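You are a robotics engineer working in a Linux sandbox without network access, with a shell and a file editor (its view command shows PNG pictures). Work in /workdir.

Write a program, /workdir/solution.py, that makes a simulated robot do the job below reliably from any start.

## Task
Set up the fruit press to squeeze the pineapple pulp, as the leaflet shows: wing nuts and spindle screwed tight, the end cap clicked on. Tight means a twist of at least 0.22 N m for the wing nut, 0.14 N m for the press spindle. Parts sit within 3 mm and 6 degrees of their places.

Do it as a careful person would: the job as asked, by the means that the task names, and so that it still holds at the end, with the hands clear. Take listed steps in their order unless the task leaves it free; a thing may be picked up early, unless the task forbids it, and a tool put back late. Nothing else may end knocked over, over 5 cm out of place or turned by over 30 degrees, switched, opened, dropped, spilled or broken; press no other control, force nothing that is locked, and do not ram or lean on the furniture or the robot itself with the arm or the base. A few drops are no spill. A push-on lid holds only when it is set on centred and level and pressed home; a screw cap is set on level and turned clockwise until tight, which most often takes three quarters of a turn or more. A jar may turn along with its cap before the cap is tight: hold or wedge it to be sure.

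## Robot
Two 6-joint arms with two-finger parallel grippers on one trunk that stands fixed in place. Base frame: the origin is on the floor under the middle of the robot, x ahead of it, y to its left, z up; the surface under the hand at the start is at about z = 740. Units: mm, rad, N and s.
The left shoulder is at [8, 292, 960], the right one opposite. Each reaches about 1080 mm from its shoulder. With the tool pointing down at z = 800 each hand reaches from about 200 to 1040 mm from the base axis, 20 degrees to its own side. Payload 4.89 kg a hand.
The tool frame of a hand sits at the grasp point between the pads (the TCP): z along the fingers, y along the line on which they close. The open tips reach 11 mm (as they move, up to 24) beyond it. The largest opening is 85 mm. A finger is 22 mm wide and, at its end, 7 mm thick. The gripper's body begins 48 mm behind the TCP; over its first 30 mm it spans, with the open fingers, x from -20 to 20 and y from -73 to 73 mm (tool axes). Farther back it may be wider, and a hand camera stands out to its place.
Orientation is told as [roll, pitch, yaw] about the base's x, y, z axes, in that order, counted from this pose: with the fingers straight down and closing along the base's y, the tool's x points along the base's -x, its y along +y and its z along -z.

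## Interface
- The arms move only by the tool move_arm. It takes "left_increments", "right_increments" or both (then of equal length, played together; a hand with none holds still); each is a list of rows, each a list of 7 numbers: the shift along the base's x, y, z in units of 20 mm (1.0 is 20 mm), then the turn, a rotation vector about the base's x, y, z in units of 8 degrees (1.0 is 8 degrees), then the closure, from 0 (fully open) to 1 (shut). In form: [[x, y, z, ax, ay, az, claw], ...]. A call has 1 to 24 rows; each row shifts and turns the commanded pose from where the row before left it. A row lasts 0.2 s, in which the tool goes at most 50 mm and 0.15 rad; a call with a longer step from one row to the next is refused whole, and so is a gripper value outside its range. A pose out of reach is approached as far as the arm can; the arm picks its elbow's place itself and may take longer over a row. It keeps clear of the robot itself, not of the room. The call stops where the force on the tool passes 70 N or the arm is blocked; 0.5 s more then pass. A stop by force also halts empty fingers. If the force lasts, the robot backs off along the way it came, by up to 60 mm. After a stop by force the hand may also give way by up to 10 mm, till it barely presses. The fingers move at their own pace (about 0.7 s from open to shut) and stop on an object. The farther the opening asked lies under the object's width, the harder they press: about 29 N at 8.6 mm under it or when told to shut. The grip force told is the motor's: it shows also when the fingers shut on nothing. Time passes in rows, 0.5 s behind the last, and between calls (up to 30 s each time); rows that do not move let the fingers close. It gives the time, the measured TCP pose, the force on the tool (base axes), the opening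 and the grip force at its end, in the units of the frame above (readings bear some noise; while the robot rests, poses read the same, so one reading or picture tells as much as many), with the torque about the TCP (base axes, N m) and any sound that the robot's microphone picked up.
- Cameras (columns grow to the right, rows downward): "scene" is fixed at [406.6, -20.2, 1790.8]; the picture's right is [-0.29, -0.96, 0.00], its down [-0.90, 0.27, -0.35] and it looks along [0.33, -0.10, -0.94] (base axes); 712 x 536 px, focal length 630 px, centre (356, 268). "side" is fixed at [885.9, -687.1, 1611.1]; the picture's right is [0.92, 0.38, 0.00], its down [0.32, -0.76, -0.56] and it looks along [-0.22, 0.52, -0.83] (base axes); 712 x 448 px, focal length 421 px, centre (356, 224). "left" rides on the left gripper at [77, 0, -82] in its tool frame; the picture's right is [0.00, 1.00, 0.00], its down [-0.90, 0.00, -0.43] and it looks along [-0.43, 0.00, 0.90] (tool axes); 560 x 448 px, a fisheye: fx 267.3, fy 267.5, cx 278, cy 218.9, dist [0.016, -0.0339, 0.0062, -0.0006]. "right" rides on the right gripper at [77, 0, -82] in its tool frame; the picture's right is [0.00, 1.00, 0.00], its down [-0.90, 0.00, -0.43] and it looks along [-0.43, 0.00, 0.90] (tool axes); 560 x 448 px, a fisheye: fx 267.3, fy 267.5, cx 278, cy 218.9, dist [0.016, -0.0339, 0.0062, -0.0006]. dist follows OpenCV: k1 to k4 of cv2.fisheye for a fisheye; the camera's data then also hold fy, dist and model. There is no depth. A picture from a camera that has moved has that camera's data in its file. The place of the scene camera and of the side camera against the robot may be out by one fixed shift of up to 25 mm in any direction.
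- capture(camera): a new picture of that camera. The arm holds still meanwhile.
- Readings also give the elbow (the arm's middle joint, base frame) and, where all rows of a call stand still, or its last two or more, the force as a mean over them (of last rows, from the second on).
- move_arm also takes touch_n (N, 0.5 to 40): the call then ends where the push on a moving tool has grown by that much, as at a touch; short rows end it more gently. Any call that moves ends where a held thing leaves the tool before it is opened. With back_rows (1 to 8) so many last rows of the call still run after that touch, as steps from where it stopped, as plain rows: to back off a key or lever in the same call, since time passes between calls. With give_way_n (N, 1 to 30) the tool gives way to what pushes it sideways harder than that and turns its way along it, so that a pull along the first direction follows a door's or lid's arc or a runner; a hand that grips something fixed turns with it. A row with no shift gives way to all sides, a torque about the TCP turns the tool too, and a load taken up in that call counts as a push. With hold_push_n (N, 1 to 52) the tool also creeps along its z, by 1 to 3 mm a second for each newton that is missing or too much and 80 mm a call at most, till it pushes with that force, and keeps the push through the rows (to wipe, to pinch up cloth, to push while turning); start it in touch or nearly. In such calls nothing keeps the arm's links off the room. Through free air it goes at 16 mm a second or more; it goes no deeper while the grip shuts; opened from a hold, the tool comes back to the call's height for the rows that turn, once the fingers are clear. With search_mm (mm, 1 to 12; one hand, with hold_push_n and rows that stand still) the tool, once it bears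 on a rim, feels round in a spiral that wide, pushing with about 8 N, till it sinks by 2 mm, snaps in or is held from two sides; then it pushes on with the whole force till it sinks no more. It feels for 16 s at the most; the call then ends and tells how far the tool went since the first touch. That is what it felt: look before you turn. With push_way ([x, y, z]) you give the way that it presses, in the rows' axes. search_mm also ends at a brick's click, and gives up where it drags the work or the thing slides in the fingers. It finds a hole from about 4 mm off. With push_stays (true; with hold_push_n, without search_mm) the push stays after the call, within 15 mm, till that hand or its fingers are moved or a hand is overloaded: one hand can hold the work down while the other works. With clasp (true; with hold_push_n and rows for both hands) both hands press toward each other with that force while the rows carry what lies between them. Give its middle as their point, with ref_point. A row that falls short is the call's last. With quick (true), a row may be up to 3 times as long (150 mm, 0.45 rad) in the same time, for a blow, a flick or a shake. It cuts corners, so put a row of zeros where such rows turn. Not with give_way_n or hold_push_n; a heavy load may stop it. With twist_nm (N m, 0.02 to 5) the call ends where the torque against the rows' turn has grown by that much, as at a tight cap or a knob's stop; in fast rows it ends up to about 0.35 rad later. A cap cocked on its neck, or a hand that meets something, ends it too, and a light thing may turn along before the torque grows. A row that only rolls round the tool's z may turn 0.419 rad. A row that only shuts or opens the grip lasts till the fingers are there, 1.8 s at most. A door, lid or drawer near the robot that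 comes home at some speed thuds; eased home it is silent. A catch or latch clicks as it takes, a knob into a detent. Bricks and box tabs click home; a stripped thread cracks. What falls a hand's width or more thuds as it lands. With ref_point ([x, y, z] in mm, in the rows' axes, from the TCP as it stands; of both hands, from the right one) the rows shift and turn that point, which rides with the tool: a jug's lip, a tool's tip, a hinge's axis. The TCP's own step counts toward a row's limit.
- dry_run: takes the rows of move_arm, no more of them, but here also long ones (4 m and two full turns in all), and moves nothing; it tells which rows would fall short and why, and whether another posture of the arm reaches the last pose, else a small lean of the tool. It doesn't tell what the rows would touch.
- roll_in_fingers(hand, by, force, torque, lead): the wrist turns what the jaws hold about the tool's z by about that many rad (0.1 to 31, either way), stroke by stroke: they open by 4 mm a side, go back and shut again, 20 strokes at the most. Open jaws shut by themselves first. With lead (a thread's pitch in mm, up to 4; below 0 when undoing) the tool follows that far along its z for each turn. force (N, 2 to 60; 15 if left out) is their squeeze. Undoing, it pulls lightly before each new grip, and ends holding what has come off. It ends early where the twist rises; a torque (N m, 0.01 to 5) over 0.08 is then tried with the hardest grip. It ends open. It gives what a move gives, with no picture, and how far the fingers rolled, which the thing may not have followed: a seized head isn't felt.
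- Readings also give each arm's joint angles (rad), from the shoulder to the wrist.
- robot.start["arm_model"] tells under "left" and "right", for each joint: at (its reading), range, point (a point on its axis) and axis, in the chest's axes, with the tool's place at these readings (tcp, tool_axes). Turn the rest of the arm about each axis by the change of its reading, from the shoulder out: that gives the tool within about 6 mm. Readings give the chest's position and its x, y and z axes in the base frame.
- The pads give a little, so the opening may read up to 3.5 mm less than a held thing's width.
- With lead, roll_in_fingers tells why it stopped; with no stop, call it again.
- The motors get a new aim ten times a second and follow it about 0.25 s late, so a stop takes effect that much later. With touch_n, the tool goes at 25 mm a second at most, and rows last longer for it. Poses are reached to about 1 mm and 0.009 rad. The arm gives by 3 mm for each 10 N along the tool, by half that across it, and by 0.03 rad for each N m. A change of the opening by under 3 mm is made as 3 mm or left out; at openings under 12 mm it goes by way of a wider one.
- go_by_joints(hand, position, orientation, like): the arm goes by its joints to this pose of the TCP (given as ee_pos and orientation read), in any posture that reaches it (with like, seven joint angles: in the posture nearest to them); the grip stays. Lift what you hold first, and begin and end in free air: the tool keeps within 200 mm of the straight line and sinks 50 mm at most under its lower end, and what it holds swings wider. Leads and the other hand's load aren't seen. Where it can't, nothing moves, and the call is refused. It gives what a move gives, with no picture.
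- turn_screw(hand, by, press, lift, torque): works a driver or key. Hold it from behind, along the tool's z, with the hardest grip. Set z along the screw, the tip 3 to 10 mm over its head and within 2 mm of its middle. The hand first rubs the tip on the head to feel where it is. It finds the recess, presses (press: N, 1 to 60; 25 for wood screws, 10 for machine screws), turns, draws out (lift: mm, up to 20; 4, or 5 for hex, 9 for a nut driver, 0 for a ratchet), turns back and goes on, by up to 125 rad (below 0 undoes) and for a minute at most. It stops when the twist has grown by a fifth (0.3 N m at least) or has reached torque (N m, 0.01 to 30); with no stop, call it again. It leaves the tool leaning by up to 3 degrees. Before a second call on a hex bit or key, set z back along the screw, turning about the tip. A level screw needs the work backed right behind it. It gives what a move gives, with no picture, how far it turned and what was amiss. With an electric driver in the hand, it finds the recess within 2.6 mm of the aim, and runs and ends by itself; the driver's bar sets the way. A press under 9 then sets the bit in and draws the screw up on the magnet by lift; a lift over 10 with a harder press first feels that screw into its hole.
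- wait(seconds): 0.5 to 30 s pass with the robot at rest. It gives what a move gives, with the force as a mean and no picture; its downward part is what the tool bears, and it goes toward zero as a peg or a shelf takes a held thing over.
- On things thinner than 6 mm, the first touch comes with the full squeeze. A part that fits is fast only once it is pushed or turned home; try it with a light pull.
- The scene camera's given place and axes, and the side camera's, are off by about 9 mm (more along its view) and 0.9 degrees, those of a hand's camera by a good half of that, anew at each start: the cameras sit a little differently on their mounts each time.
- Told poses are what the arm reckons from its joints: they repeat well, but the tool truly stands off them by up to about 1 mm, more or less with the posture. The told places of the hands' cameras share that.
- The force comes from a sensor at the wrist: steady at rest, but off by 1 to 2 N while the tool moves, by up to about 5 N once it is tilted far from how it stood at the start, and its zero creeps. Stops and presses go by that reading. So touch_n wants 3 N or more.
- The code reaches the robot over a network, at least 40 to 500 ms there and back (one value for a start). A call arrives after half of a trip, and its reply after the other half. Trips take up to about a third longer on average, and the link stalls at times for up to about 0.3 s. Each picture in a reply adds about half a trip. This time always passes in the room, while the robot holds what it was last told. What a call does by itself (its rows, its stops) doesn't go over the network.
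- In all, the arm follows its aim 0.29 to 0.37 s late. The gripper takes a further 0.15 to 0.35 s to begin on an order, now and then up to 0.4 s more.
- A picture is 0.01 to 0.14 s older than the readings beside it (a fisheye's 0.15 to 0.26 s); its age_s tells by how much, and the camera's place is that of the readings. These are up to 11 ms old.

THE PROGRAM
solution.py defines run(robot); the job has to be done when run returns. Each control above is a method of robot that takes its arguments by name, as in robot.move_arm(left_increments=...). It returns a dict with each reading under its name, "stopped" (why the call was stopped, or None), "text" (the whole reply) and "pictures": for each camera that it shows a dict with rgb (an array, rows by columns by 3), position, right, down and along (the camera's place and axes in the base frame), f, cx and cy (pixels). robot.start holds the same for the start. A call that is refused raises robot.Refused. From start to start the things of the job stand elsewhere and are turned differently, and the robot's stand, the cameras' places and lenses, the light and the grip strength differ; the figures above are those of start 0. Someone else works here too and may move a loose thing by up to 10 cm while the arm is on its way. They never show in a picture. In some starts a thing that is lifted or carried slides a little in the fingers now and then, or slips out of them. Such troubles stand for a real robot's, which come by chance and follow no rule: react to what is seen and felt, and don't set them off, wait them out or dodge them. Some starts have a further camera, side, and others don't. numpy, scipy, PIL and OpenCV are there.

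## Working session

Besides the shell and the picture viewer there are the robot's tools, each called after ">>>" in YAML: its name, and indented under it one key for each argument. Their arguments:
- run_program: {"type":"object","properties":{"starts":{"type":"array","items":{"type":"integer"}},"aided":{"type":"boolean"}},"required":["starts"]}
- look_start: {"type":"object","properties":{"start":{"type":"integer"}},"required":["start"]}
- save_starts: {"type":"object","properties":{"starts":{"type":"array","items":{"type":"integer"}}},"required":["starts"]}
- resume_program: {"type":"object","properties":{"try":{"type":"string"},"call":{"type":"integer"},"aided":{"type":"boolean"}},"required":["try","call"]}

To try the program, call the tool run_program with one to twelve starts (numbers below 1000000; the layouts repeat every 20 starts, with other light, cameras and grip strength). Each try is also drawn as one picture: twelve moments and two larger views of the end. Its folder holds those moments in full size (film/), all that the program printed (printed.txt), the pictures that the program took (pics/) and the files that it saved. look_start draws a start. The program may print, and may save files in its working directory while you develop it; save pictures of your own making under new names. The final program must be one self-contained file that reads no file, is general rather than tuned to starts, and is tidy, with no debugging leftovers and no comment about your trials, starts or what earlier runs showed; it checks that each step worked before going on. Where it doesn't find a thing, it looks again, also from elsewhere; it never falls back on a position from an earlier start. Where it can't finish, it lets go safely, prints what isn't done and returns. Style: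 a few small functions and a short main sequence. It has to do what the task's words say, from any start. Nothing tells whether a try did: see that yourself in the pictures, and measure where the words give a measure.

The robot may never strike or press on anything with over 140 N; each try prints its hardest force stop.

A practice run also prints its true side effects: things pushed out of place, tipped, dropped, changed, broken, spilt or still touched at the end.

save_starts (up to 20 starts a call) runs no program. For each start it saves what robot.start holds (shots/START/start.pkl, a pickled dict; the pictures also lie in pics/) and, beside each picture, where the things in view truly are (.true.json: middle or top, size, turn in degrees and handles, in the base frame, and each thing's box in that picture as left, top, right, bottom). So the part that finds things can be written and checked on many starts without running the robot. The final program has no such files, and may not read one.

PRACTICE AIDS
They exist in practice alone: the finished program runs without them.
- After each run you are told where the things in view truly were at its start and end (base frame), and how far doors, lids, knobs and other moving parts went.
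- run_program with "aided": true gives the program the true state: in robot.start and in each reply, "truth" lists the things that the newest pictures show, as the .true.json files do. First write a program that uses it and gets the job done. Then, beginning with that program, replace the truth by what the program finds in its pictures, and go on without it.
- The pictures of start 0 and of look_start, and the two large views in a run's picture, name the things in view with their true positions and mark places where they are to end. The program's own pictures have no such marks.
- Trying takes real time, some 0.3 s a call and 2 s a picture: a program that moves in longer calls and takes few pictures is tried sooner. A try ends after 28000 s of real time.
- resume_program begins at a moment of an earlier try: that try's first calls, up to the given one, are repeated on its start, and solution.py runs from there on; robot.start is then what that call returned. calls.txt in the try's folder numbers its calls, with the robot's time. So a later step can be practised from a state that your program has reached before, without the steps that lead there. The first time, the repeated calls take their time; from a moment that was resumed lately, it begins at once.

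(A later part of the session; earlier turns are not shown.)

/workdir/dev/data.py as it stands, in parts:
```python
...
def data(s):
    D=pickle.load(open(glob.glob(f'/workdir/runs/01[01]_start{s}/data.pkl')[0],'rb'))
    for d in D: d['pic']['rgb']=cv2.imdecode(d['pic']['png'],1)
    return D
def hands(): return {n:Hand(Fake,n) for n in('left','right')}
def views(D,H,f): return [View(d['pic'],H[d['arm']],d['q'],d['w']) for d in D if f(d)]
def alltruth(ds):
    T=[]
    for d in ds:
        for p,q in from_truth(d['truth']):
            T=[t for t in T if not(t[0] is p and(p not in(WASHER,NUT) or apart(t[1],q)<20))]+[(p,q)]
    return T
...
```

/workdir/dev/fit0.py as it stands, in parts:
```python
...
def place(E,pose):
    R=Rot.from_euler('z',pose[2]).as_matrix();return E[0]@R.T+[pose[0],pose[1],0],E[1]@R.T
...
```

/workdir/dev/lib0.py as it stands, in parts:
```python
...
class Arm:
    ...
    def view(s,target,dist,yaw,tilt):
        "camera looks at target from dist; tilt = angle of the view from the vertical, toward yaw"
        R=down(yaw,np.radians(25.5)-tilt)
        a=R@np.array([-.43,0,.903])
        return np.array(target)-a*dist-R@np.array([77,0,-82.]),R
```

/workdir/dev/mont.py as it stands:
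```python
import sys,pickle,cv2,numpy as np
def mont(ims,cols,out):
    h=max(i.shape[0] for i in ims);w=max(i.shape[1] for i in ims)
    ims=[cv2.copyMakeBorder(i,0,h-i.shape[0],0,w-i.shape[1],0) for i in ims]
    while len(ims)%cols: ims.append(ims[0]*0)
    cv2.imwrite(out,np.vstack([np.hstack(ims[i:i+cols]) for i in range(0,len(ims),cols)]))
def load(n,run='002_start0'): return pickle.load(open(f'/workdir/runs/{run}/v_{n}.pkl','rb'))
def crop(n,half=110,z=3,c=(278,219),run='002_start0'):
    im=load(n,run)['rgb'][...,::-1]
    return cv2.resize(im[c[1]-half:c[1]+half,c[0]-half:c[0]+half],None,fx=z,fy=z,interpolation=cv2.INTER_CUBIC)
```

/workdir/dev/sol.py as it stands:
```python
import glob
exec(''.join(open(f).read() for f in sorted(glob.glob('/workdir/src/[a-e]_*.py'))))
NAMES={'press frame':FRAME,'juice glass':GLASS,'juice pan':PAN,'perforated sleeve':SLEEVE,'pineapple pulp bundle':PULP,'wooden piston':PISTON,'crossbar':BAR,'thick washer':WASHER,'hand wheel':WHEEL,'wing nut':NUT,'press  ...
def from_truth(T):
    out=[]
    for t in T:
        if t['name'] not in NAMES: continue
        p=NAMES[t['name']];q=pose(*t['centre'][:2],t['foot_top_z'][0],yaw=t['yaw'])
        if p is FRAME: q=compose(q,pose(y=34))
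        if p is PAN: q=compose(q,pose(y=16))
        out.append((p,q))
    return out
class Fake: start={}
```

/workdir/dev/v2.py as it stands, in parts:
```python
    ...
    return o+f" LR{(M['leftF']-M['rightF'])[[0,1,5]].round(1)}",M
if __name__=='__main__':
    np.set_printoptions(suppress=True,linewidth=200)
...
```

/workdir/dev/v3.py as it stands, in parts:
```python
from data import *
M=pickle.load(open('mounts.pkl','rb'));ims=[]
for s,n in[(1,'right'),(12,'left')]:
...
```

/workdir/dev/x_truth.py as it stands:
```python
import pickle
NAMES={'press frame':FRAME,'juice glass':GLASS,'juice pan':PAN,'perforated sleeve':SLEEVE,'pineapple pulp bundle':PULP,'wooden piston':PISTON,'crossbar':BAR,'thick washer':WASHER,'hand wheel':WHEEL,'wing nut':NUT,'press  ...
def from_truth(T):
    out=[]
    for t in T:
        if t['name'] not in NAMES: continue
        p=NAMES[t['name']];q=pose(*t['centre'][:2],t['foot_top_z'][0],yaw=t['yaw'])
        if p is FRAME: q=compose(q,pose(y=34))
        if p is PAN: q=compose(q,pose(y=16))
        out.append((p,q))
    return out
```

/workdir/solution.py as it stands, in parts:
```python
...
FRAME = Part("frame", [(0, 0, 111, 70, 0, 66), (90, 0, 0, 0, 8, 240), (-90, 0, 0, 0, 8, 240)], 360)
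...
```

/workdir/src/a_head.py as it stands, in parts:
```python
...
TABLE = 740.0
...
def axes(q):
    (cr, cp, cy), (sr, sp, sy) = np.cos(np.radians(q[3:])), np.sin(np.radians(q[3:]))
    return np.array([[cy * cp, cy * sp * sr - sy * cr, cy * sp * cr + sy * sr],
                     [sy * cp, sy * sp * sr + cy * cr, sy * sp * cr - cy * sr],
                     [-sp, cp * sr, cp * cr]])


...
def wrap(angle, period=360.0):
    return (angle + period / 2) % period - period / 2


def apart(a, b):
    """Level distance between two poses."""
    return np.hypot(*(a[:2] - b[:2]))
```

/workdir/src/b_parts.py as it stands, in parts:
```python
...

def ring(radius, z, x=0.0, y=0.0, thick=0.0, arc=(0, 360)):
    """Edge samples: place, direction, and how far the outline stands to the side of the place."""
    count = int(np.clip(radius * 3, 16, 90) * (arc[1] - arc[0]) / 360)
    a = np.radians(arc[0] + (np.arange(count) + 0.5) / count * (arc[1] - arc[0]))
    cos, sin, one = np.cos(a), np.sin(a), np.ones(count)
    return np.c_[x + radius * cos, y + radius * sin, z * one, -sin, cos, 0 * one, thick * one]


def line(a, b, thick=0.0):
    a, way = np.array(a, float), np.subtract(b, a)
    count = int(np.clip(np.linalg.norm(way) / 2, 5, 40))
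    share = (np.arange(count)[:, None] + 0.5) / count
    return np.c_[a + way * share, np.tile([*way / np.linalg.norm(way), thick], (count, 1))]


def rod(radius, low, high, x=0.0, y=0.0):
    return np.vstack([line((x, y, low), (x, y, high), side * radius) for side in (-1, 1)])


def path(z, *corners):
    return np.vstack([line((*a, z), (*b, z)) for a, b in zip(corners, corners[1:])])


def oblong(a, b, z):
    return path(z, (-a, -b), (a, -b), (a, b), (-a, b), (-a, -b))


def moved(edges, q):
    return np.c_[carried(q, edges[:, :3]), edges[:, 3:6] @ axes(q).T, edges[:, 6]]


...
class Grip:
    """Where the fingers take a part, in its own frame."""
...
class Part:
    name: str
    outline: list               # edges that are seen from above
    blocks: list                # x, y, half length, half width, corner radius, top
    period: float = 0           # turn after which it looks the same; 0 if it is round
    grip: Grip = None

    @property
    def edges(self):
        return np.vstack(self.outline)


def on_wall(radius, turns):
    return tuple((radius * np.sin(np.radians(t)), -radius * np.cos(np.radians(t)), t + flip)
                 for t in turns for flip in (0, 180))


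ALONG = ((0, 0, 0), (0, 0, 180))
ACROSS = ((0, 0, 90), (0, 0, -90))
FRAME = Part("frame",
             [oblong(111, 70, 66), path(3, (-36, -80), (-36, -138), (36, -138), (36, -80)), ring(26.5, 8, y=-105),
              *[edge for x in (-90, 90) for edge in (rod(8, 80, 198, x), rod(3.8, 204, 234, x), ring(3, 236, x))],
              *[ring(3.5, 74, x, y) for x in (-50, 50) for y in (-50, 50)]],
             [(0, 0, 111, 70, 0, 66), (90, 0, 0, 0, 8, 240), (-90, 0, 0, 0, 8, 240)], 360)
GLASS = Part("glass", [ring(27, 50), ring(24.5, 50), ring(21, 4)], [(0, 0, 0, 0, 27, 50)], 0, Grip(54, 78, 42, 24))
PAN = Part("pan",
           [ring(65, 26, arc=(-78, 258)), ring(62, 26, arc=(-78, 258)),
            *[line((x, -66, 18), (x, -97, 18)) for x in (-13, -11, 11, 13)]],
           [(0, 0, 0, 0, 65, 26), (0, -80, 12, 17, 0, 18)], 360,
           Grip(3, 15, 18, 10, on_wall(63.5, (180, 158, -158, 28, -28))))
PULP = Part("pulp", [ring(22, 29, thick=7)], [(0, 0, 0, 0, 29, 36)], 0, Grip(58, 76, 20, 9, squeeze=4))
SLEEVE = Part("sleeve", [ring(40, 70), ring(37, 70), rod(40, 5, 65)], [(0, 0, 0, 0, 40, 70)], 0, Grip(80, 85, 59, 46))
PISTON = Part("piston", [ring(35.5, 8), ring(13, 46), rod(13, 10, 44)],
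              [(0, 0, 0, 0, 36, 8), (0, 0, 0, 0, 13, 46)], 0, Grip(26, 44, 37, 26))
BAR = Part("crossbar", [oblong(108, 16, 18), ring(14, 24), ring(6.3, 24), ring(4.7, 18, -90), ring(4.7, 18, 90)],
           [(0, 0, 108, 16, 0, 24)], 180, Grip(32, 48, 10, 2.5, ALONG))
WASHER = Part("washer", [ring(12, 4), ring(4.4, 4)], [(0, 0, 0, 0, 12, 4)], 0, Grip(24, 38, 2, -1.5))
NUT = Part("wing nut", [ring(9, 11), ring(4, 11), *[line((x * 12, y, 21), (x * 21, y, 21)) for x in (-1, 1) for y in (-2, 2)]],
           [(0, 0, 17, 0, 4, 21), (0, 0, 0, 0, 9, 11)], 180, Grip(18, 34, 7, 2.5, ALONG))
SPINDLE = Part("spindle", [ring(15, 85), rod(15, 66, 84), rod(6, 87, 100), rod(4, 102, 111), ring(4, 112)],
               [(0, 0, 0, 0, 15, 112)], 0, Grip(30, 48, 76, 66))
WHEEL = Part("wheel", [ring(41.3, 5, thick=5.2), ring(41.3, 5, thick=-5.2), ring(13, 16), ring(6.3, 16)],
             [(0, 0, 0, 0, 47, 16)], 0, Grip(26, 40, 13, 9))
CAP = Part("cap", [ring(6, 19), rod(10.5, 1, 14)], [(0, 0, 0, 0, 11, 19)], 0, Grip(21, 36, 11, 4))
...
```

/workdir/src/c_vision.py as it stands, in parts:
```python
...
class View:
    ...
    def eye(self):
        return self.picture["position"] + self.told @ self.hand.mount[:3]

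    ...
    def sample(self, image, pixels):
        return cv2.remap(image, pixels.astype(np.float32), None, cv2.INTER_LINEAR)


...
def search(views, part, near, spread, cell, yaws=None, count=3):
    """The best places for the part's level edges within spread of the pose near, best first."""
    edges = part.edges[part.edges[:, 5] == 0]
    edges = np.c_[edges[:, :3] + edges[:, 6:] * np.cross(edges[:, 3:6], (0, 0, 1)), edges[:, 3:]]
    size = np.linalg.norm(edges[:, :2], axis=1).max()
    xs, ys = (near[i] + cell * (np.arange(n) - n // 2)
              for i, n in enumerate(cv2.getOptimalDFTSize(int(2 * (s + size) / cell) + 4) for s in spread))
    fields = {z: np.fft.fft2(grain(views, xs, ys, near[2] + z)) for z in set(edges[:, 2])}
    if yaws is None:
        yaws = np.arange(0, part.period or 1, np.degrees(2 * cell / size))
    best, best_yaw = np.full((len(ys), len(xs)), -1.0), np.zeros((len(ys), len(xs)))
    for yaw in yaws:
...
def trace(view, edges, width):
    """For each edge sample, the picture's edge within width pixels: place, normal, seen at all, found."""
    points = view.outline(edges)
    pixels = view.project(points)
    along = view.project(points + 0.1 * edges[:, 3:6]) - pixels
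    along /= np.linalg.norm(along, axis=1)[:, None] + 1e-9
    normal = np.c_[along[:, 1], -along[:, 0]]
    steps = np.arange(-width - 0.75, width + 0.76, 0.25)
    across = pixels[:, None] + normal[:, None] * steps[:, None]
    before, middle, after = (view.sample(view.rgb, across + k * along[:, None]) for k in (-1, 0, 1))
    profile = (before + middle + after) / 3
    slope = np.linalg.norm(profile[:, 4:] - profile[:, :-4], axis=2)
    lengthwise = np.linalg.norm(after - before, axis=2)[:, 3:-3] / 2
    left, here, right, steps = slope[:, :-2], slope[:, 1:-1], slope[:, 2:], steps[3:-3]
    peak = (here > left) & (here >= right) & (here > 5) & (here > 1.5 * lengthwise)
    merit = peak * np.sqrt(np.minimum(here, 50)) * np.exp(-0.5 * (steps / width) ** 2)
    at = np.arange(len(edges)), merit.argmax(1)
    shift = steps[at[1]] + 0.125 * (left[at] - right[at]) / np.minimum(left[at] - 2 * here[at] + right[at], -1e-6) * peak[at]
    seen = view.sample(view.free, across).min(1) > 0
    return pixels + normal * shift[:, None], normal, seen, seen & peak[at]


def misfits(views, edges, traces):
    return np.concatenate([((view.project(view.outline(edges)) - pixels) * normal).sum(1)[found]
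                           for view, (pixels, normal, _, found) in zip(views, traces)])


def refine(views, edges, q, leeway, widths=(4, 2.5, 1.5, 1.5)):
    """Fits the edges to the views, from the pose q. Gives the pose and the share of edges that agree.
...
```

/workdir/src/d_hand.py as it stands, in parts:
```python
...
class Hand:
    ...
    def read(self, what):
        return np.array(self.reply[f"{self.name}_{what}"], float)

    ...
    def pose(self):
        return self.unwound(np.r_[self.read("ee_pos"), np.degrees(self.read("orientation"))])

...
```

View /tmp/a.png

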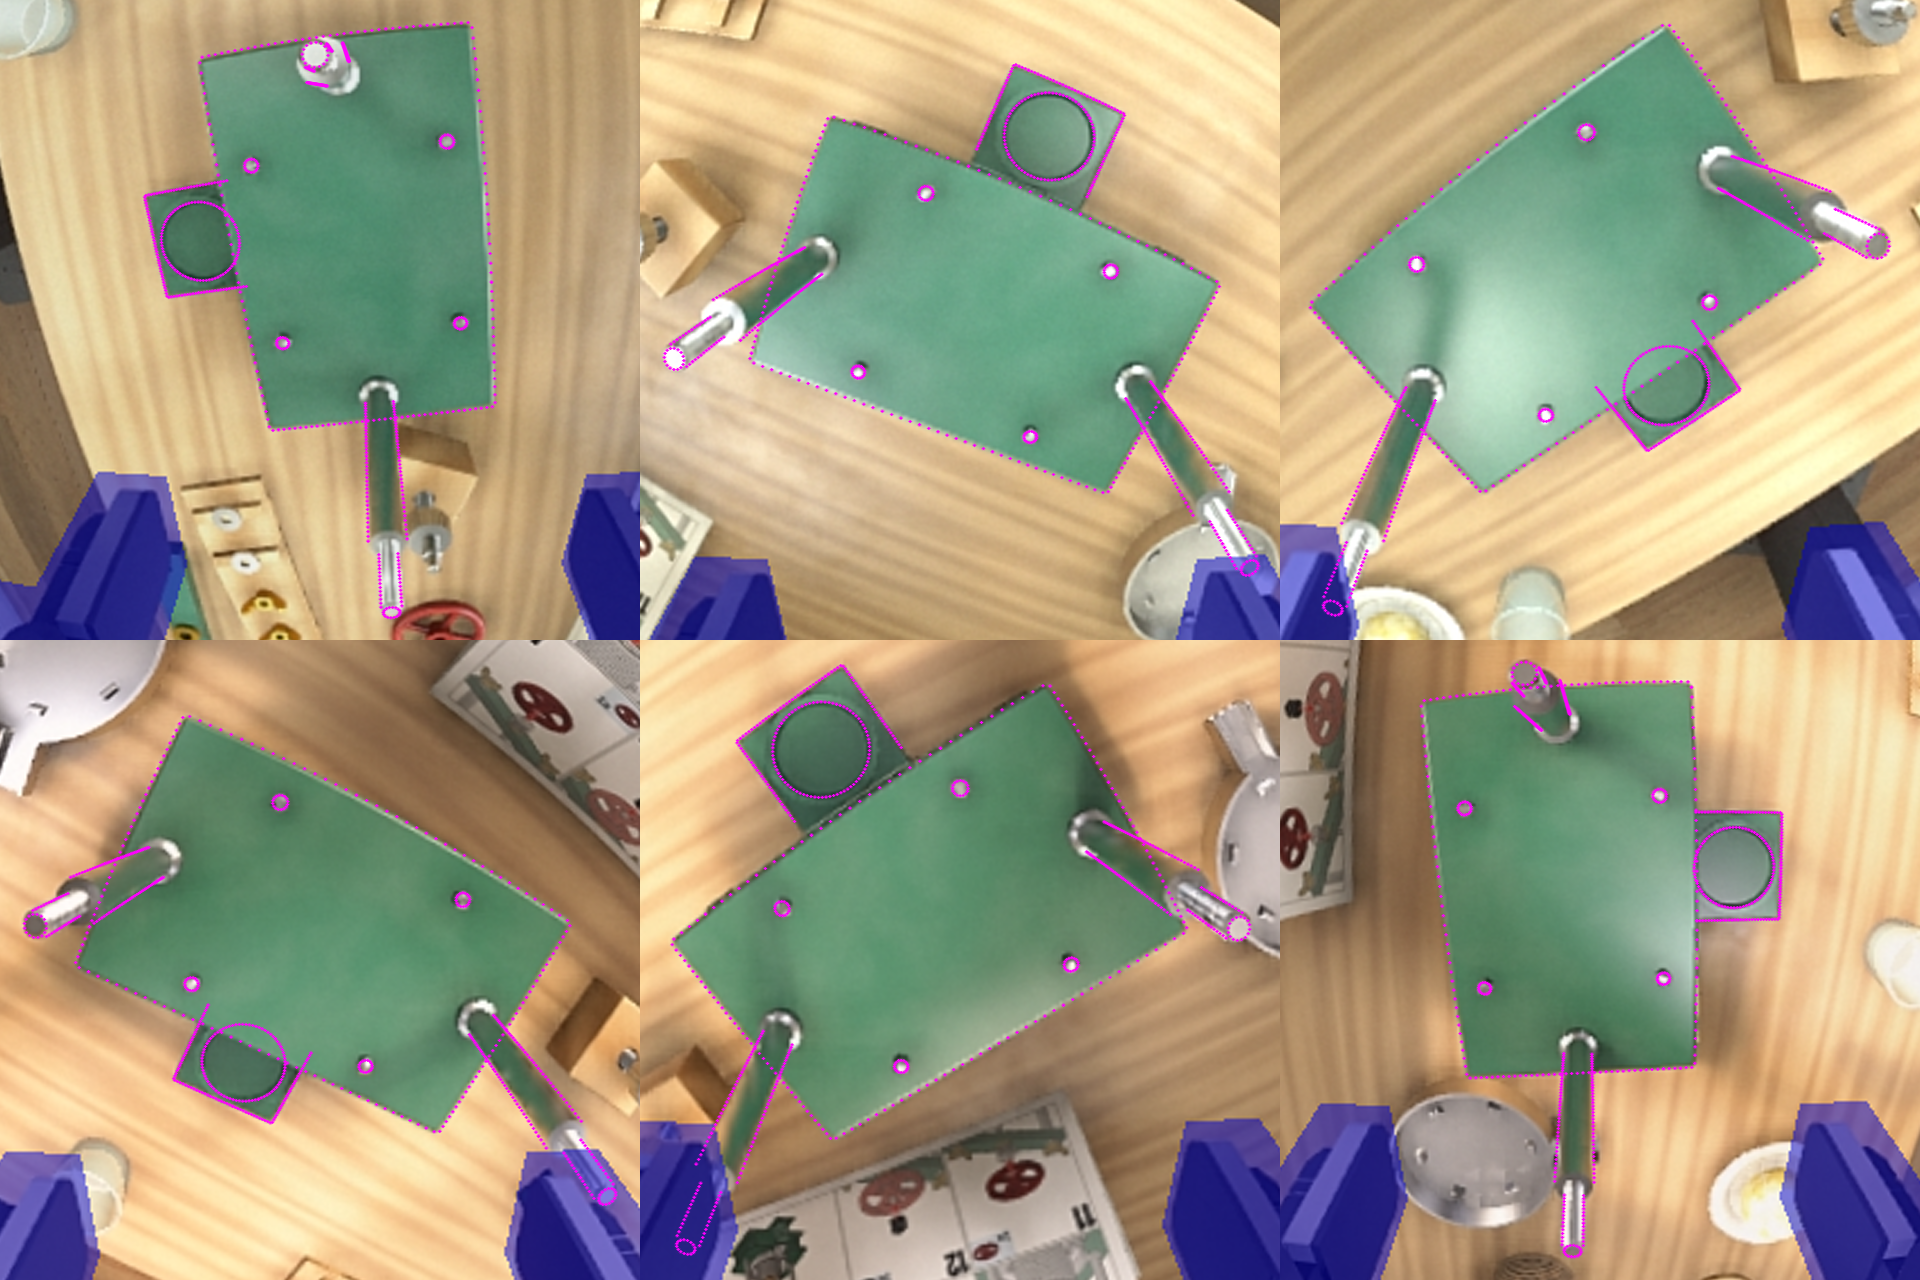

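```bash
cd /workdir/dev; cat > g1.py <<'E'
from data import *
from multiprocessing import Pool
np.set_printoptions(suppress=True,linewidth=200)
def fixed(f,n):
    def g(*a,**k):
        return f(*a,**k)
    return g
def rg(r,z,x=0,y=0,n=16,thick=0,arc=(0,360)):
    a=np.radians(arc[0]+(np.arange(n)+.5)/n*(arc[1]-arc[0]));c,s,o=np.cos(a),np.sin(a),np.ones(n)
    return np.c_[x+r*c,y+r*s,z*o,-s,c,0*o,thick*o]
def ln(a,b,n=30,thick=0):
    a=np.array(a,float);w=np.subtract(b,a);t=(np.arange(n)[:,None]+.5)/n
    return np.c_[a+w*t,np.tile([*w/np.linalg.norm(w),thick],(n,1))]
def rd(r,lo,hi,x=0,y=0,n=20): return np.vstack([ln((x,y,lo),(x,y,hi),n,s*r) for s in(-1,1)])
def model(d):
    a,b,b2,z=d['a'],d['b'],d['b2'],d['z'];t,e,tz=d['t'],d['e'],d['tz']
    return np.vstack([ln((-a,-b2,z),(a,-b2,z),40),ln((a,-b2,z),(a,b,z),40),ln((a,b,z),(-a,b,z),40),ln((-a,b,z),(-a,-b2,z),40),
      ln((-t,-90,tz),(-t,-e,tz),15),ln((-t,-e,tz),(t,-e,tz),20),ln((t,-e,tz),(t,-90,tz),15),rg(d['gr'],d['gz'],0,-d['gy'],40),
      *[E for x in(-d['px'],d['px']) for E in(rd(d['pr'],80,195,x),rd(d['sr'],206,232,x,n=10),rg(d['tr'],236,x),rg(d['shr'],200,x,n=20),rg(d['cr'],d['cz'],x,n=20))],
      *[rg(d['nr'],d['nz'],x*d['nx'],y*d['ny']) for x in(-1,1) for y in(-1,1)]])
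D0=dict(a=111,b=70,b2=70,z=66,t=36,e=138,tz=3,gr=26.5,gz=8,gy=105,px=90,pr=8,sr=3.8,tr=3,shr=8,cr=11,cz=69,nr=3.5,nz=74,nx=50,ny=50)
def one(arg):
    cv2.setNumThreads(1)
    s,st,dims,width=arg;D=data(s);H=hands();out={};keys=list(dims)
    for n,h in H.items():
        x=st[n].copy();F=pose(x[6],x[7],TABLE,yaw=x[8])
        V=[v for v in views(D,H,lambda d:d['arm']==n and d['tag'].split()[0] in('survey','calib','high')) if apart(v.q,F)<330]
        def res(x,E):
            h.mount=x[:6];return misfits(V,moved(E,pose(x[6],x[7],TABLE,yaw=x[8])),tr)
        E=model(dims);h.mount=x[:6];tr=[trace(v,moved(E,F),width) for v in V]
        x=least_squares(lambda x:np.r_[res(x,E),.3*x[:6]/[8,8,8,1,1,1]],x,loss='cauchy',f_scale=width/4,max_nfev=10).x
        r=res(x,E);Jl=np.array([(res(x+e*.01,E)-r)/.01 for e in np.eye(9)]).T
        Jg=np.array([(res(x,model({**dims,k:dims[k]+.01}))-r)/.01 for k in keys]).T
        w=1/np.sqrt(1+(r/(width/4))**2);Jl*=w[:,None];Jg*=w[:,None];rw=r*w
        Jr=Jg-Jl@np.linalg.lstsq(Jl,Jg,rcond=None)[0]
        out[n]=(x,Jr.T@Jr,Jr.T@rw,np.median(abs(r)),len(V))
    return out
if __name__=='__main__':
    M=pickle.load(open('mounts.pkl','rb'));dims=dict(D0)
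    ST=[{n:np.r_[m[n],m[n+'F'][[0,1,5]]] for n in('left','right')} for m in M]
    P=Pool(2)
    for width in(6,4,3,2,2,2,1.5,1.5,1.5,1.5,1.5):
        R=P.map(one,[(s,ST[s],dims,width) for s in range(20)])
        ST=[{n:r[n][0] for n in r} for r in R]
        if width<3:
            A=sum(v[1] for r in R for v in r.values());b=sum(v[2] for r in R for v in r.values())
            for k,dx in zip(dims,np.linalg.solve(A+np.eye(len(b)),-b)): dims[k]+=1.5*dx
        print(width,np.mean([v[3] for r in R for v in r.values()]).round(3),{k:round(float(v),2) for k,v in dims.items()})
    for s in range(20):
        F=[q for p,q in alltruth(data(s)) if p is FRAME][0]
        print(s,F[5],*[f"| {R[s][n][4]} {ST[s][n][:6].round(1)} e{(ST[s][n][6:]-F[[0,1,5]]+[0,0,180]).round(1)%[1e9,1e9,360]-[0,0,180] if 0 else np.r_[ST[s][n][6:8]-F[:2],wrap(ST[s][n][8]-F[5])].round(1)}" for n in('left','right')])
    pickle.dump([{**{n:st[n][:6] for n in st},**{n+'F':pose(*st[n][6:8],TABLE,yaw=st[n][8]) for n in st}} for st in ST],open('mounts_best.pkl','wb'))
E
export OMP_NUM_THREADS=1; time python g1.py | tail -24
```

```text
1.5 0.301 {'a': 109.33, 'b': 69.24, 'b2': 69.32, 'z': 68.97, 't': 36.36, 'e': 137.35, 'tz': 3.0, 'gr': 27.04, 'gz': 9.05, 'gy': 103.91, 'px': 89.98, 'pr': 7.2, 'sr': 3.98, 'tr': 2.98, 'shr': 7.51, 'cr': 11.13, 'cz': 70.28, 'nr': 3.21, 'nz': 76.02, 'nx': 49.52, 'ny': 49.59}
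1.5 0.3 {'a': 109.31, 'b': 69.22, 'b2': 69.29, 'z': 69.0, 't': 36.36, 'e': 137.35, 'tz': 3.01, 'gr': 27.04, 'gz': 9.07, 'gy': 103.91, 'px': 89.98, 'pr': 7.2, 'sr': 3.99, 'tr': 2.98, 'shr': 7.51, 'cr': 11.17, 'cz': 70.28, 'nr': 3.21, 'nz': 76.02, 'nx': 49.52, 'ny': 49.59}
1.5 0.3 {'a': 109.31, 'b': 69.21, 'b2': 69.28, 'z': 69.02, 't': 36.37, 'e': 137.35, 'tz': 3.01, 'gr': 27.04, 'gz': 9.07, 'gy': 103.91, 'px': 89.98, 'pr': 7.2, 'sr': 4.0, 'tr': 2.98, 'shr': 7.51, 'cr': 11.19, 'cz': 70.31, 'nr': 3.21, 'nz': 76.02, 'nx': 49.52, 'ny': 49.59}
1.5 0.299 {'a': 109.3, 'b': 69.2, 'b2': 69.26, 'z': 69.04, 't': 36.36, 'e': 137.34, 'tz': 3.01, 'gr': 27.04, 'gz': 9.08, 'gy': 103.91, 'px': 89.98, 'pr': 7.2, 'sr': 4.0, 'tr': 2.97, 'shr': 7.51, 'cr': 11.21, 'cz': 70.34, 'nr': 3.21, 'nz': 76.02, 'nx': 49.52, 'ny': 49.59}
0 -84.0 | 8 [ 2.1  6.3 -1.  -0.2  0.1  0.5] e[-1.1  0.6 -0.1] | 9 [ 0.9  4.3  1.9 -0.   0.3  0.2] e[ 0.2  1.2 -0.1]
1 -89.0 | 8 [ -1.5  -7.  -17.4  -0.1   0.1  -0.6] e[-2.1  0.9  0.1] | 7 [-2.9 -4.5  0.5  0.2  0.5 -0. ] e[-2.7  0.7 -0.1]
2 -95.0 | 6 [-5.1  1.  -6.4 -0.6  0.2 -0.2] e[-2.5 -0.3 -0.4] | 11 [ 0.7  0.8 10.8  0.3  0.1  0.1] e[-2.9  1.5 -0.3]
3 102.0 | 8 [ 0.2 -2.8 -2.2 -0.3  0.   0. ] e[ 0.1 -0.3 -0.2] | 11 [  2.5   6.3 -10.5   0.1  -0.3   0.1] e[-0.8  1.6 -0.1]
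4 -177.0 | 7 [ 3.6  4.  -3.3 -0.1  0.  -0.3] e[ 0.9  1.  -0.4] | 9 [-2.2  1.9 -3.  -0.3  0.5 -0.1] e[ 1.4  0.2 -0.3]
5 -94.0 | 8 [ 4.  -1.6 -5.5  0.6 -0.3  0.1] e[-0.5 -0.2  0.2] | 9 [ 2.5 -1.1 17.  -0.4 -0.1 -0.3] e[-0.4 -1.1  0.1]
6 -82.0 | 7 [ 3.   2.8 -5.4  0.1  0.1  0.3] e[-1.2 -1.   0.3] | 9 [ 1.3  1.6 -0.6 -0.2  0.1 -0.4] e[-2.6 -0.8  0.3]
7 -87.0 | 9 [-0.9  1.5 -6.2  0.1  0.6 -0.1] e[-1.4 -1.  -0.2] | 9 [-3.2 -2.1 -6.3 -0.2  0.  -0.2] e[-2.5  0.  -0.1]
8 93.0 | 7 [ 5.9 -9.   2.4  0.7  0.2  0.1] e[ 1.4 -0.6 -0.3] | 9 [ 6.4 -5.  -2.4 -0.2  0.2 -0.3] e[-0.4  0.9 -0.3]
9 -107.0 | 6 [-1.8  3.9 -8.3 -0.2 -0.2 -0.2] e[-1.1  0.2 -0.1] | 9 [ 1.2 -1.8  3.3 -0.6 -0.   0.4] e[-2.8 -0.8 -0.1]
10 -174.0 | 6 [ 0.2  2.9 -7.5  0.2 -0.1  0.1] e[1.2 1.  0.2] | 10 [  3.3   1.3 -14.1  -0.1   0.4   1.1] e[ 2.   0.4 -0.8]
11 88.0 | 7 [-0.8  2.7 -9.9  0.3  0.1 -0.6] e[ 1.2 -0.   0.1] | 9 [-1.7  7.2  8.5  0.1  0.2  0.1] e[2.1 0.2 0.1]
12 -85.0 | 8 [-2.4  5.4 -3.9 -0.3 -0.3  0.1] e[-1.6  0.   0. ] | 8 [-1.7  6.8  8.4 -0.1  0.2 -0.4] e[-2.4  0.5  0.2]
13 81.0 | 9 [ 3.6 -2.9  4.5 -0.2  0.   0.6] e[ 0.1 -1.  -0.4] | 9 [ 1.5  5.2 -2.5 -0.3  0.2 -0.1] e[-0.7 -0.4 -0.3]
14 -71.0 | 7 [-3.8 -1.   6.3 -0.   0.   0.1] e[ 0.6  0.5 -0.5] | 8 [ 0.6  2.8 11.  -0.5  0.1 -0.1] e[ 0.8 -0.3 -0.5]
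15 152.0 | 7 [-3.5  3.   4.6 -0.1  0.4  0.5] e[0.2 1.  0.3] | 8 [-2.4  2.8  1.9 -0.2  0.2  0.3] e[-0.3  2.1  0.3]
16 -85.0 | 8 [-1.9  4.2  8.7 -0.4  0.4 -0. ] e[-1.1  0.5 -0.4] | 7 [ 2.8  2.5  4.6 -0.   0.   0.1] e[-2.1  1.  -0.4]
17 -180.0 | 7 [ 0.7  5.9 -6.  -0.   0.5 -0.2] e[-0.2  1.   0.4] | 12 [-3.  -0.   0.4  1.1  0.7  0. ] e[0.5 2.5 0.4]
18 -90.0 | 8 [-1.   1.1  7.8 -0.2  0.3  0.1] e[ 0.2 -0.3  0.1] | 12 [ 0.8 -2.7 -0.6  0.1  0.4  0.3] e[-0.4 -0.8  0.2]
19 -90.0 | 7 [ 1.4  1.7  3.  -0.2  0.3  0.4] e[-2.2  0.1 -0.5] | 9 [-2.1  2.4  0.6 -0.3  0.1  0.2] e[-0.9  1.3 -0.4]
real	1m2.612s
user	1m45.694s
sys	0m4.897s
```

```bash
cd /workdir; python - <<'E'
s=open('src/b_parts.py').read()
s=s.replace('''def ring(radius, z, x=0.0, y=0.0, thick=0.0, arc=(0, 360)):
    """Edge samples: place, direction, and how far the outline stands to the side of the place."""''','''NEAR, FAR = 1, -1


def ring(radius, z, x=0.0, y=0.0, thick=0.0, half=0, arc=(0, 360)):
    """Edge samples: place, direction, radius of the rounding, and whether only one half is seen."""''')
s=s.replace("0 * one, thick * one]","0 * one, thick * one, half * one]").replace("np.linalg.norm(way), thick], (count","np.linalg.norm(way), thick, 0], (count").replace("axes(q).T, edges[:, 6]]","axes(q).T, edges[:, 6:]]")
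a=s.index('FRAME = Part');b=s.index('GLASS = Part')
s=s[:a]+'''FRAME = Part("frame",
             [oblong(109.3, 69.2, 69), path(3, (-36.3, -90), (-36.3, -137.3), (36.3, -137.3), (36.3, -90)), ring(27, 9, y=-104),
              *[edge for x in (-90, 90) for edge in (rod(7.2, 80, 195, x), rod(4, 206, 232, x), ring(3, 236, x),
                                                     ring(7.5, 200, x), ring(11.2, 70.3, x))],
              *[ring(3.2, 76, x, y) for x in (-49.5, 49.5) for y in (-49.5, 49.5)]],
             [(0, 0, 111, 70, 0, 69), (90, 0, 0, 0, 8, 240), (-90, 0, 0, 0, 8, 240)], 360)
'''+s[b:]
open('src/b_parts.py','w').write(s)
s=open('src/c_vision.py').read()
s=s.replace("edges[:, 6:] * np.cross","edges[:, 6:7] * np.cross")
s=s.replace('''    seen = view.sample(view.free, across).min(1) > 0
''','''    facing = (np.cross(edges[:, 3:6], (0, 0, 1)) * (view.eye - points)).sum(1)
    seen = (view.sample(view.free, across).min(1) > 0) & (facing * edges[:, 7] >= 0)
''')
open('src/c_vision.py','w').write(s)
E
sed -i 's/pose(y=34)/pose(y=33)/' dev/sol.py dev/x_truth.py
cd dev; sed -i 's/return np.c_\[x+r\*c,y+r\*s,z\*o,-s,c,0\*o,thick\*o\]/return np.c_[x+r*c,y+r*s,z*o,-s,c,0*o,thick*o,half*o]/; s/def rg(r,z,x=0,y=0,n=16,thick=0,/def rg(r,z,x=0,y=0,n=16,thick=0,half=0,/; s/np.linalg.norm(w),thick\]/np.linalg.norm(w),thick,0]/' g1.py
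cat > g2.py <<'E'
from g1 import *
import sys
M=pickle.load(open('mounts_best.pkl','rb'))
def V_(*l): return np.vstack(l)
MOD={
 GLASS:(lambda d:V_(rg(d['a'],d['z'],n=60),rg(d['b'],d['z'],n=60),rg(d['c'],d['cz'],n=50)),dict(a=27,b=24.5,z=50,c=21,cz=4)),
 PAN:(lambda d:V_(rg(d['a'],d['z'],n=90,arc=(-78,258)),rg(d['b'],d['z'],n=90,arc=(-78,258)),*[ln((x,-68,d['sz']),(x,-95,d['sz']),12) for x in(-d['s'],-d['t'],d['s'],d['t'])]),dict(a=65,b=62,z=26,s=13,t=11,sz=18)),
 PULP:(lambda d:V_(rg(d['a'],d['z'],n=70,thick=4,half=-1),rg(d['b'],d['bz'],n=70,thick=4,half=1)),dict(a=23.5,z=32,b=24,bz=8)),
 SLEEVE:(lambda d:V_(rg(d['a'],d['z'],n=90),rg(d['b'],d['z'],n=90),rd(d['r'],5,65)),dict(a=40,b=37,z=70,r=40)),
 PISTON:(lambda d:V_(rg(d['a'],d['z'],n=90),rg(d['b'],d['bz'],n=40),rd(d['r'],12,42,n=12)),dict(a=35.5,z=8,b=12.5,bz=46,r=13)),
 BAR:(lambda d:V_(*[ln((-d['a'],y,d['z']),(d['a'],y,d['z']),40) for y in(-d['b'],d['b'])],*[ln((x,-d['b'],d['z']),(x,d['b'],d['z']),12) for x in(-d['a'],d['a'])],rg(d['r'],d['rz'],n=40),rg(d['h'],d['rz'],n=18),rg(d['e'],d['z'],-d['x']),rg(d['e'],d['z'],d['x'])),dict(a=108,b=16,z=18,r=14,rz=24,h=6.3,e=4.7,x=90)),
 WASHER:(lambda d:V_(rg(d['a'],d['z'],n=36),rg(d['b'],d['z'])),dict(a=12,b=4.4,z=4)),
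 NUT:(lambda d:V_(rg(d['a'],d['z'],n=27),rg(d['b'],d['z']),*[ln((x*12,y*d['w'],19),(x*20,y*d['w'],19),6) for x in(-1,1) for y in(-1,1)]),dict(a=9,b=4,z=11,w=2)),
 SPINDLE:(lambda d:V_(rg(d['a'],d['z'],n=45),rd(d['r'],66,84,n=8),rd(d['s'],88,100,n=6),rd(d['t'],103,110,n=5),rg(d['u'],d['uz'])),dict(a=15,z=85,r=15,s=6,t=4,u=3.3,uz=112)),
 WHEEL:(lambda d:V_(rg(d['a'],d['z'],n=90,thick=d['t']),rg(d['a'],d['z'],n=90,thick=-d['t']),rg(d['h'],d['hz'],n=39),rg(d['b'],d['hz'],n=18)),dict(a=41.3,z=5,t=5.2,h=13,hz=16,b=6.3)),
 CAP:(lambda d:V_(rg(d['a'],d['z'],n=18),rd(d['r'],1,12,n=6),rg(d['b'],d['bz'],n=30,half=-1),rg(d['c'],0,n=30,half=1)),dict(a=6,z=19,r=10.5,b=10,bz=15,c=10.5))}
def items(s):
    cv2.setNumThreads(1)
    D=data(s);H=hands();out=[]
    for n,h in H.items(): h.mount=M[s][n]
    for part,(f,d0) in MOD.items():
        ds=[d for d in D if d['tag'] in('hover '+part.name,'other '+part.name)]
        if len(ds)<2: continue
        q=min([q for p,q in from_truth(ds[1]['truth']) if p is part],key=lambda q:apart(q,ds[1]['q']))
        ds+=[d for d in D if d['arm']==ds[0]['arm'] and d['tag'].split()[0] in('hover','other') and part.name not in d['tag'] and any(p is part and apart(q,x)<2 for p,x in from_truth(d['truth'])) and apart(d['q'],q)<130]
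        V=views(ds,H,lambda d:1);P=Part('',[f(d0)],[],part.period)
        q=search(V,P,q,(5,5),.7,q[5]+np.arange(-1,1.1,.5)*(part.period>0))[0][1]
        for v in V: v.picture={k:x for k,x in v.picture.items() if k!='png'}
        out.append((part.name,V,q))
    return out
def fit(name):
    part=[p for p in MOD if p.name==name][0];f,dims=MOD[part];dims=dict(dims);d0=dict(dims)
    I=[[V,q] for s in range(20) for n,V,q in ALL[s] if n==name];lee=np.array([3,3,0,0,0,2*(part.period>0)])
    for width in(3,2.5,2,1.5,1.5,1.5,1.5,1.5,1.5):
        A=np.eye(len(dims));b=np.array([dims[k]-d0[k] for k in dims],float);E=f(dims);gs=[]
        for it in I:
            V,q=it;q,g=refine(V,E,q,lee,(width,));it[1]=q;gs.append(g);tr=[trace(v,moved(E,q),width) for v in V]
            r=misfits(V,moved(E,q),tr);Jl=np.array([(misfits(V,moved(E,q+e*.01),tr)-r)/.01 for e in np.eye(6)[lee>0]]).T
            Jg=np.array([(misfits(V,moved(f({**dims,k:dims[k]+.01}),q),tr)-r)/.01 for k in dims]).T
            w=1/np.sqrt(1+(r/(width/4))**2);Jl*=w[:,None];Jg*=w[:,None];Jr=Jg-Jl@np.linalg.lstsq(Jl,Jg,rcond=None)[0]
            A+=Jr.T@Jr;b+=Jr.T@(r*w)
        if width<3:
            for k,dx in zip(dims,np.linalg.solve(A,-b)): dims[k]+=1.3*dx
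    return f'{name} {len(I)} g{np.mean(gs):.2f} '+str({k:round(float(v),2) for k,v in dims.items()})
if __name__=='__main__':
    ALL=[items(s) for s in range(20)] if 0 else None
    for part in MOD:
        keep=MOD;MOD={part:keep[part]};ALL=[items(s) for s in range(20)];print(fit(part.name),flush=True);MOD=keep
E
export OMP_NUM_THREADS=1; time python g2.py
```

```text
glass 20 g0.78 {'a': 27.01, 'b': 23.95, 'z': 50.0, 'c': 20.53, 'cz': 5.26}
pan 19 g0.86 {'a': 65.06, 'b': 61.89, 'z': 26.02, 's': 13.38, 't': 10.66, 'sz': 17.38}
pulp 20 g0.76 {'a': 23.73, 'z': 30.38, 'b': 24.11, 'bz': 7.41}
sleeve 18 g0.82 {'a': 40.04, 'b': 36.83, 'z': 70.02, 'r': 40.61}
piston 20 g0.79 {'a': 35.26, 'z': 7.53, 'b': 12.51, 'bz': 45.21, 'r': 12.95}
crossbar 20 g0.91 {'a': 107.83, 'b': 15.7, 'z': 17.57, 'r': 14.11, 'rz': 23.85, 'h': 6.49, 'e': 4.82, 'x': 90.03}
washer 20 g0.94 {'a': 12.06, 'b': 4.31, 'z': 4.39}
wing nut 20 g0.73 {'a': 9.0, 'b': 4.05, 'z': 10.86, 'w': 1.94}
spindle 18 g0.74 {'a': 14.7, 'z': 84.11, 'r': 15.05, 's': 5.87, 't': 3.89, 'u': 2.94, 'uz': 112.08}
wheel 20 g0.77 {'a': 41.2, 'z': 6.6, 't': 5.24, 'h': 13.05, 'hz': 16.47, 'b': 6.28}
cap 20 g0.89 {'a': 6.0, 'z': 19.17, 'r': 10.34, 'b': 10.33, 'bz': 14.73, 'c': 10.31}
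real	1m22.304s
user	1m20.622s
sys	0m1.493s
```

```bash
cd /workdir; python - <<'E'
s=open('src/b_parts.py').read()
s=s[:s.index('GLASS = Part')]+'''GLASS = Part("glass", [ring(27, 50), ring(24, 50), ring(20.5, 5.3)], [(0, 0, 0, 0, 27, 50)], 0, Grip(54, 78, 42, 24))
PAN = Part("pan",
           [ring(65, 26, arc=(-78, 258)), ring(62, 26, arc=(-78, 258)),
            *[line((x, -68, 17.5), (x, -95, 17.5)) for x in (-13.4, -10.7, 10.7, 13.4)]],
           [(0, 0, 0, 0, 65, 26), (0, -80, 12, 17, 0, 18)], 360,
           Grip(3, 15, 18, 10, on_wall(63.5, (180, 158, -158, 28, -28))))
PULP = Part("pulp", [ring(23.7, 30.4, thick=4, half=FAR), ring(24.1, 7.4, thick=4, half=NEAR)],
            [(0, 0, 0, 0, 29, 36)], 0, Grip(58, 76, 20, 9, squeeze=4))
SLEEVE = Part("sleeve", [ring(40, 70), ring(36.9, 70), rod(40.3, 5, 65)], [(0, 0, 0, 0, 40, 70)], 0, Grip(80, 85, 59, 46))
PISTON = Part("piston", [ring(35.3, 7.5), ring(12.5, 45.3), rod(13, 12, 42)],
              [(0, 0, 0, 0, 36, 8), (0, 0, 0, 0, 13, 46)], 0, Grip(26, 44, 37, 26))
BAR = Part("crossbar", [oblong(107.8, 15.7, 17.6), ring(14, 24), ring(6.5, 24), ring(4.8, 17.6, -90), ring(4.8, 17.6, 90)],
           [(0, 0, 108, 16, 0, 24)], 180, Grip(32, 48, 10, 2.5, ALONG))
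WASHER = Part("washer", [ring(12, 4.2), ring(4.3, 4.2)], [(0, 0, 0, 0, 12, 4)], 0, Grip(24, 38, 2, -1.5))
NUT = Part("wing nut",
           [ring(9, 11), ring(4, 11), *[line((x * 12, y, 19), (x * 20, y, 19)) for x in (-1, 1) for y in (-2, 2)]],
           [(0, 0, 17, 0, 4, 21), (0, 0, 0, 0, 9, 11)], 180, Grip(18, 34, 7, 2.5, ALONG))
SPINDLE = Part("spindle", [ring(14.7, 84.2), rod(15, 66, 84), rod(5.9, 88, 100), rod(3.9, 103, 110), ring(3, 112)],
               [(0, 0, 0, 0, 15, 112)], 0, Grip(30, 48, 76, 66))
WHEEL = Part("wheel", [ring(41.2, 6.6, thick=5.2), ring(41.2, 6.6, thick=-5.2), ring(13, 16.4), ring(6.3, 16.4)],
             [(0, 0, 0, 0, 47, 16)], 0, Grip(26, 40, 13, 9))
CAP = Part("cap", [ring(6, 19), rod(10.3, 1, 12), ring(10.3, 14.7, half=FAR), ring(10.3, 0, half=NEAR)],
           [(0, 0, 0, 0, 11, 19)], 0, Grip(21, 36, 11, 4))

SAUCER = Part("saucer", [ring(55, 15)], [(0, 0, 0, 0, 55, 16)], 0, holds=[(PULP, pose(z=5))])
BLOCK = Part("block", [oblong(30, 30, 45)], [(0, 0, 30, 30, 0, 45)], 90, holds=[(SPINDLE, pose(z=5))])
BOARD = Part("board", [oblong(125, 35, 8)], [(0, 0, 125, 35, 0, 8)], 360,
             holds=[(WASHER, pose(-100, 0, 16)), (WASHER, pose(-50, 0, 16)), (NUT, pose(5, 0, 8, yaw=90)),
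                    (NUT, pose(55, 0, 8, yaw=90)), (CAP, pose(102, 0, 8))])


'''
s=s.replace('''    grip: Grip = None

    @property
    def edges(self):
        return np.vstack(self.outline)
''','''    grip: Grip = None
    holds: list = field(default_factory=list)       # parts that lie ready on it, with their poses

    @property
    def edges(self):
        return np.vstack(self.outline + [moved(part.edges, q) for part, q in self.holds])
''')
open('src/b_parts.py','w').write(s)
E
cd dev; cat > v4.py <<'E'
from data import *
import sys,time
from multiprocessing import Pool
M=pickle.load(open('mounts_best.pkl','rb'))
def one(s):
    cv2.setNumThreads(1)
    D=data(s);H=hands();o=f'{s:2d}';t0=time.time()
    for n,h in H.items(): h.mount=M[s][n]
    ds=[d for d in D if d['tag'] in('survey','calib')];V=views(ds,H,lambda d:1);T=alltruth(ds)
    for part,tp in[(GLASS,GLASS),(PAN,PAN),(SAUCER,PULP),(SLEEVE,SLEEVE),(PISTON,PISTON),(BAR,BAR),(BOARD,BOARD),(BLOCK,SPINDLE),(WHEEL,WHEEL)]:
        c=search(V,part,pose(690,-50,TABLE),(330,600),2,count=4);q=[q for p,q in T if p is tp]
        if not q: q=[q for p,q in alltruth(D) if p is tp]
        ok=[apart(x,q[0])<8 and abs(wrap(x[5]-q[0][5],part.period or 1))<8 for _,x in c]
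        o+=f' {part.name[:3]} '+(f'{c[0][0]:.2f}/{c[1][0]:.2f}' if ok[0] else 'XXX'+str([f'{a:.2f}'+'*'*int(k) for (a,_),k in zip(c,ok)]))
    return o+f' {time.time()-t0:.0f}s'
if __name__=='__main__':
    for o in Pool(2).imap(one,range(20)): print(o,flush=True)
E
export OMP_NUM_THREADS=1; time python v4.py
```

```text
 0 gla 0.54/0.36 pan 0.71/0.35 sau 0.68/0.36 sle 0.78/0.31 pis 0.69/0.40 cro 0.80/0.35 boa 0.59/0.21 blo 0.56/0.23 whe 0.71/0.43 24s
 1 gla 0.59/0.30 pan 0.75/0.43 sau 0.65/0.36 sle 0.75/0.29 pis 0.66/0.44 cro 0.79/0.34 boa 0.58/0.22 blo 0.55/0.24 whe 0.71/0.39 24s
 2 gla 0.48/0.34 pan 0.67/0.40 sau 0.67/0.35 sle 0.78/0.30 pis 0.60/0.41 cro 0.78/0.34 boa 0.52/0.21 blo 0.53/0.23 whe 0.70/0.42 23s
 3 gla 0.58/0.30 pan 0.74/0.39 sau 0.63/0.36 sle 0.77/0.35 pis 0.60/0.45 cro 0.78/0.33 boa 0.51/0.19 blo 0.52/0.23 whe 0.70/0.39 23s
 4 gla 0.56/0.34 pan 0.64/0.39 sau 0.65/0.37 sle 0.72/0.38 pis 0.67/0.41 cro 0.84/0.35 boa 0.53/0.23 blo 0.52/0.22 whe 0.69/0.44 27s
 5 gla 0.51/0.30 pan XXX['0.43', '0.39', '0.32', '0.32'] sau 0.64/0.35 sle 0.77/0.30 pis 0.68/0.38 cro 0.80/0.32 boa 0.57/0.21 blo 0.53/0.20 whe 0.70/0.39 27s
 6 gla 0.52/0.25 pan 0.71/0.39 sau 0.60/0.35 sle 0.80/0.30 pis 0.70/0.40 cro 0.73/0.26 boa 0.55/0.18 blo 0.62/0.19 whe 0.69/0.38 34s
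 7 gla 0.54/0.36 pan 0.72/0.37 sau 0.67/0.33 sle 0.80/0.35 pis 0.65/0.40 cro 0.79/0.33 boa 0.54/0.21 blo 0.59/0.23 whe 0.63/0.42 33s
 8 gla 0.45/0.39 pan 0.69/0.39 sau 0.66/0.39 sle 0.72/0.32 pis 0.59/0.43 cro 0.73/0.29 boa 0.56/0.19 blo 0.56/0.24 whe 0.69/0.43 41s
 9 gla XXX['0.33', '0.29', '0.27', '0.25*'] pan 0.72/0.42 sau 0.56/0.35 sle 0.75/0.36 pis 0.71/0.38 cro 0.74/0.30 boa 0.50/0.18 blo 0.52/0.19 whe 0.64/0.37 39s
10 gla 0.51/0.32 pan 0.63/0.42 sau 0.58/0.35 sle 0.76/0.40 pis 0.58/0.40 cro 0.72/0.31 boa 0.50/0.17 blo 0.48/0.29 whe 0.69/0.39 30s
11 gla 0.63/0.31 pan 0.77/0.38 sau 0.60/0.36 sle 0.78/0.33 pis 0.63/0.39 cro 0.80/0.34 boa 0.55/0.20 blo 0.61/0.24 whe 0.70/0.39 29s
12 gla 0.55/0.31 pan 0.71/0.40 sau 0.59/0.34 sle 0.79/0.37 pis 0.65/0.37 cro 0.80/0.33 boa 0.56/0.23 blo 0.58/0.22 whe 0.69/0.35 28s
13 gla 0.58/0.35 pan 0.74/0.41 sau 0.67/0.38 sle 0.73/0.30 pis 0.71/0.43 cro 0.79/0.30 boa 0.55/0.20 blo 0.54/0.27 whe 0.72/0.44 28s
14 gla 0.45/0.30 pan XXX['0.49', '0.40', '0.34', '0.34'] sau 0.57/0.35 sle 0.78/0.31 pis 0.65/0.36 cro 0.78/0.34 boa 0.54/0.18 blo 0.56/0.24 whe 0.68/0.38 27s
15 gla XXX['0.42', '0.29', '0.26*', '0.24'] pan 0.71/0.37 sau 0.68/0.34 sle 0.72/0.36 pis 0.57/0.40 cro 0.77/0.30 boa 0.55/0.24 blo 0.59/0.25 whe 0.72/0.41 28s
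16 gla 0.56/0.34 pan 0.70/0.39 sau 0.66/0.35 sle 0.73/0.30 pis 0.63/0.39 cro 0.83/0.34 boa 0.56/0.19 blo 0.52/0.26 whe 0.68/0.44 27s
17 gla 0.56/0.35 pan 0.73/0.40 sau 0.63/0.36 sle 0.82/0.31 pis 0.62/0.43 cro 0.76/0.33 boa 0.55/0.21 blo 0.50/0.22 whe 0.70/0.41 30s
18 gla 0.54/0.28 pan 0.71/0.39 sau 0.62/0.36 sle 0.52/0.38 pis 0.68/0.42 cro 0.75/0.34 boa 0.61/0.24 blo 0.57/0.23 whe 0.73/0.42 30s
19 gla 0.59/0.29 pan 0.71/0.42 sau 0.61/0.38 sle 0.70/0.32 pis 0.64/0.42 cro 0.77/0.33 boa 0.52/0.17 blo 0.53/0.28 whe 0.71/0.39 30s
real	4m55.843s
user	7m42.557s
sys	1m4.898s
```

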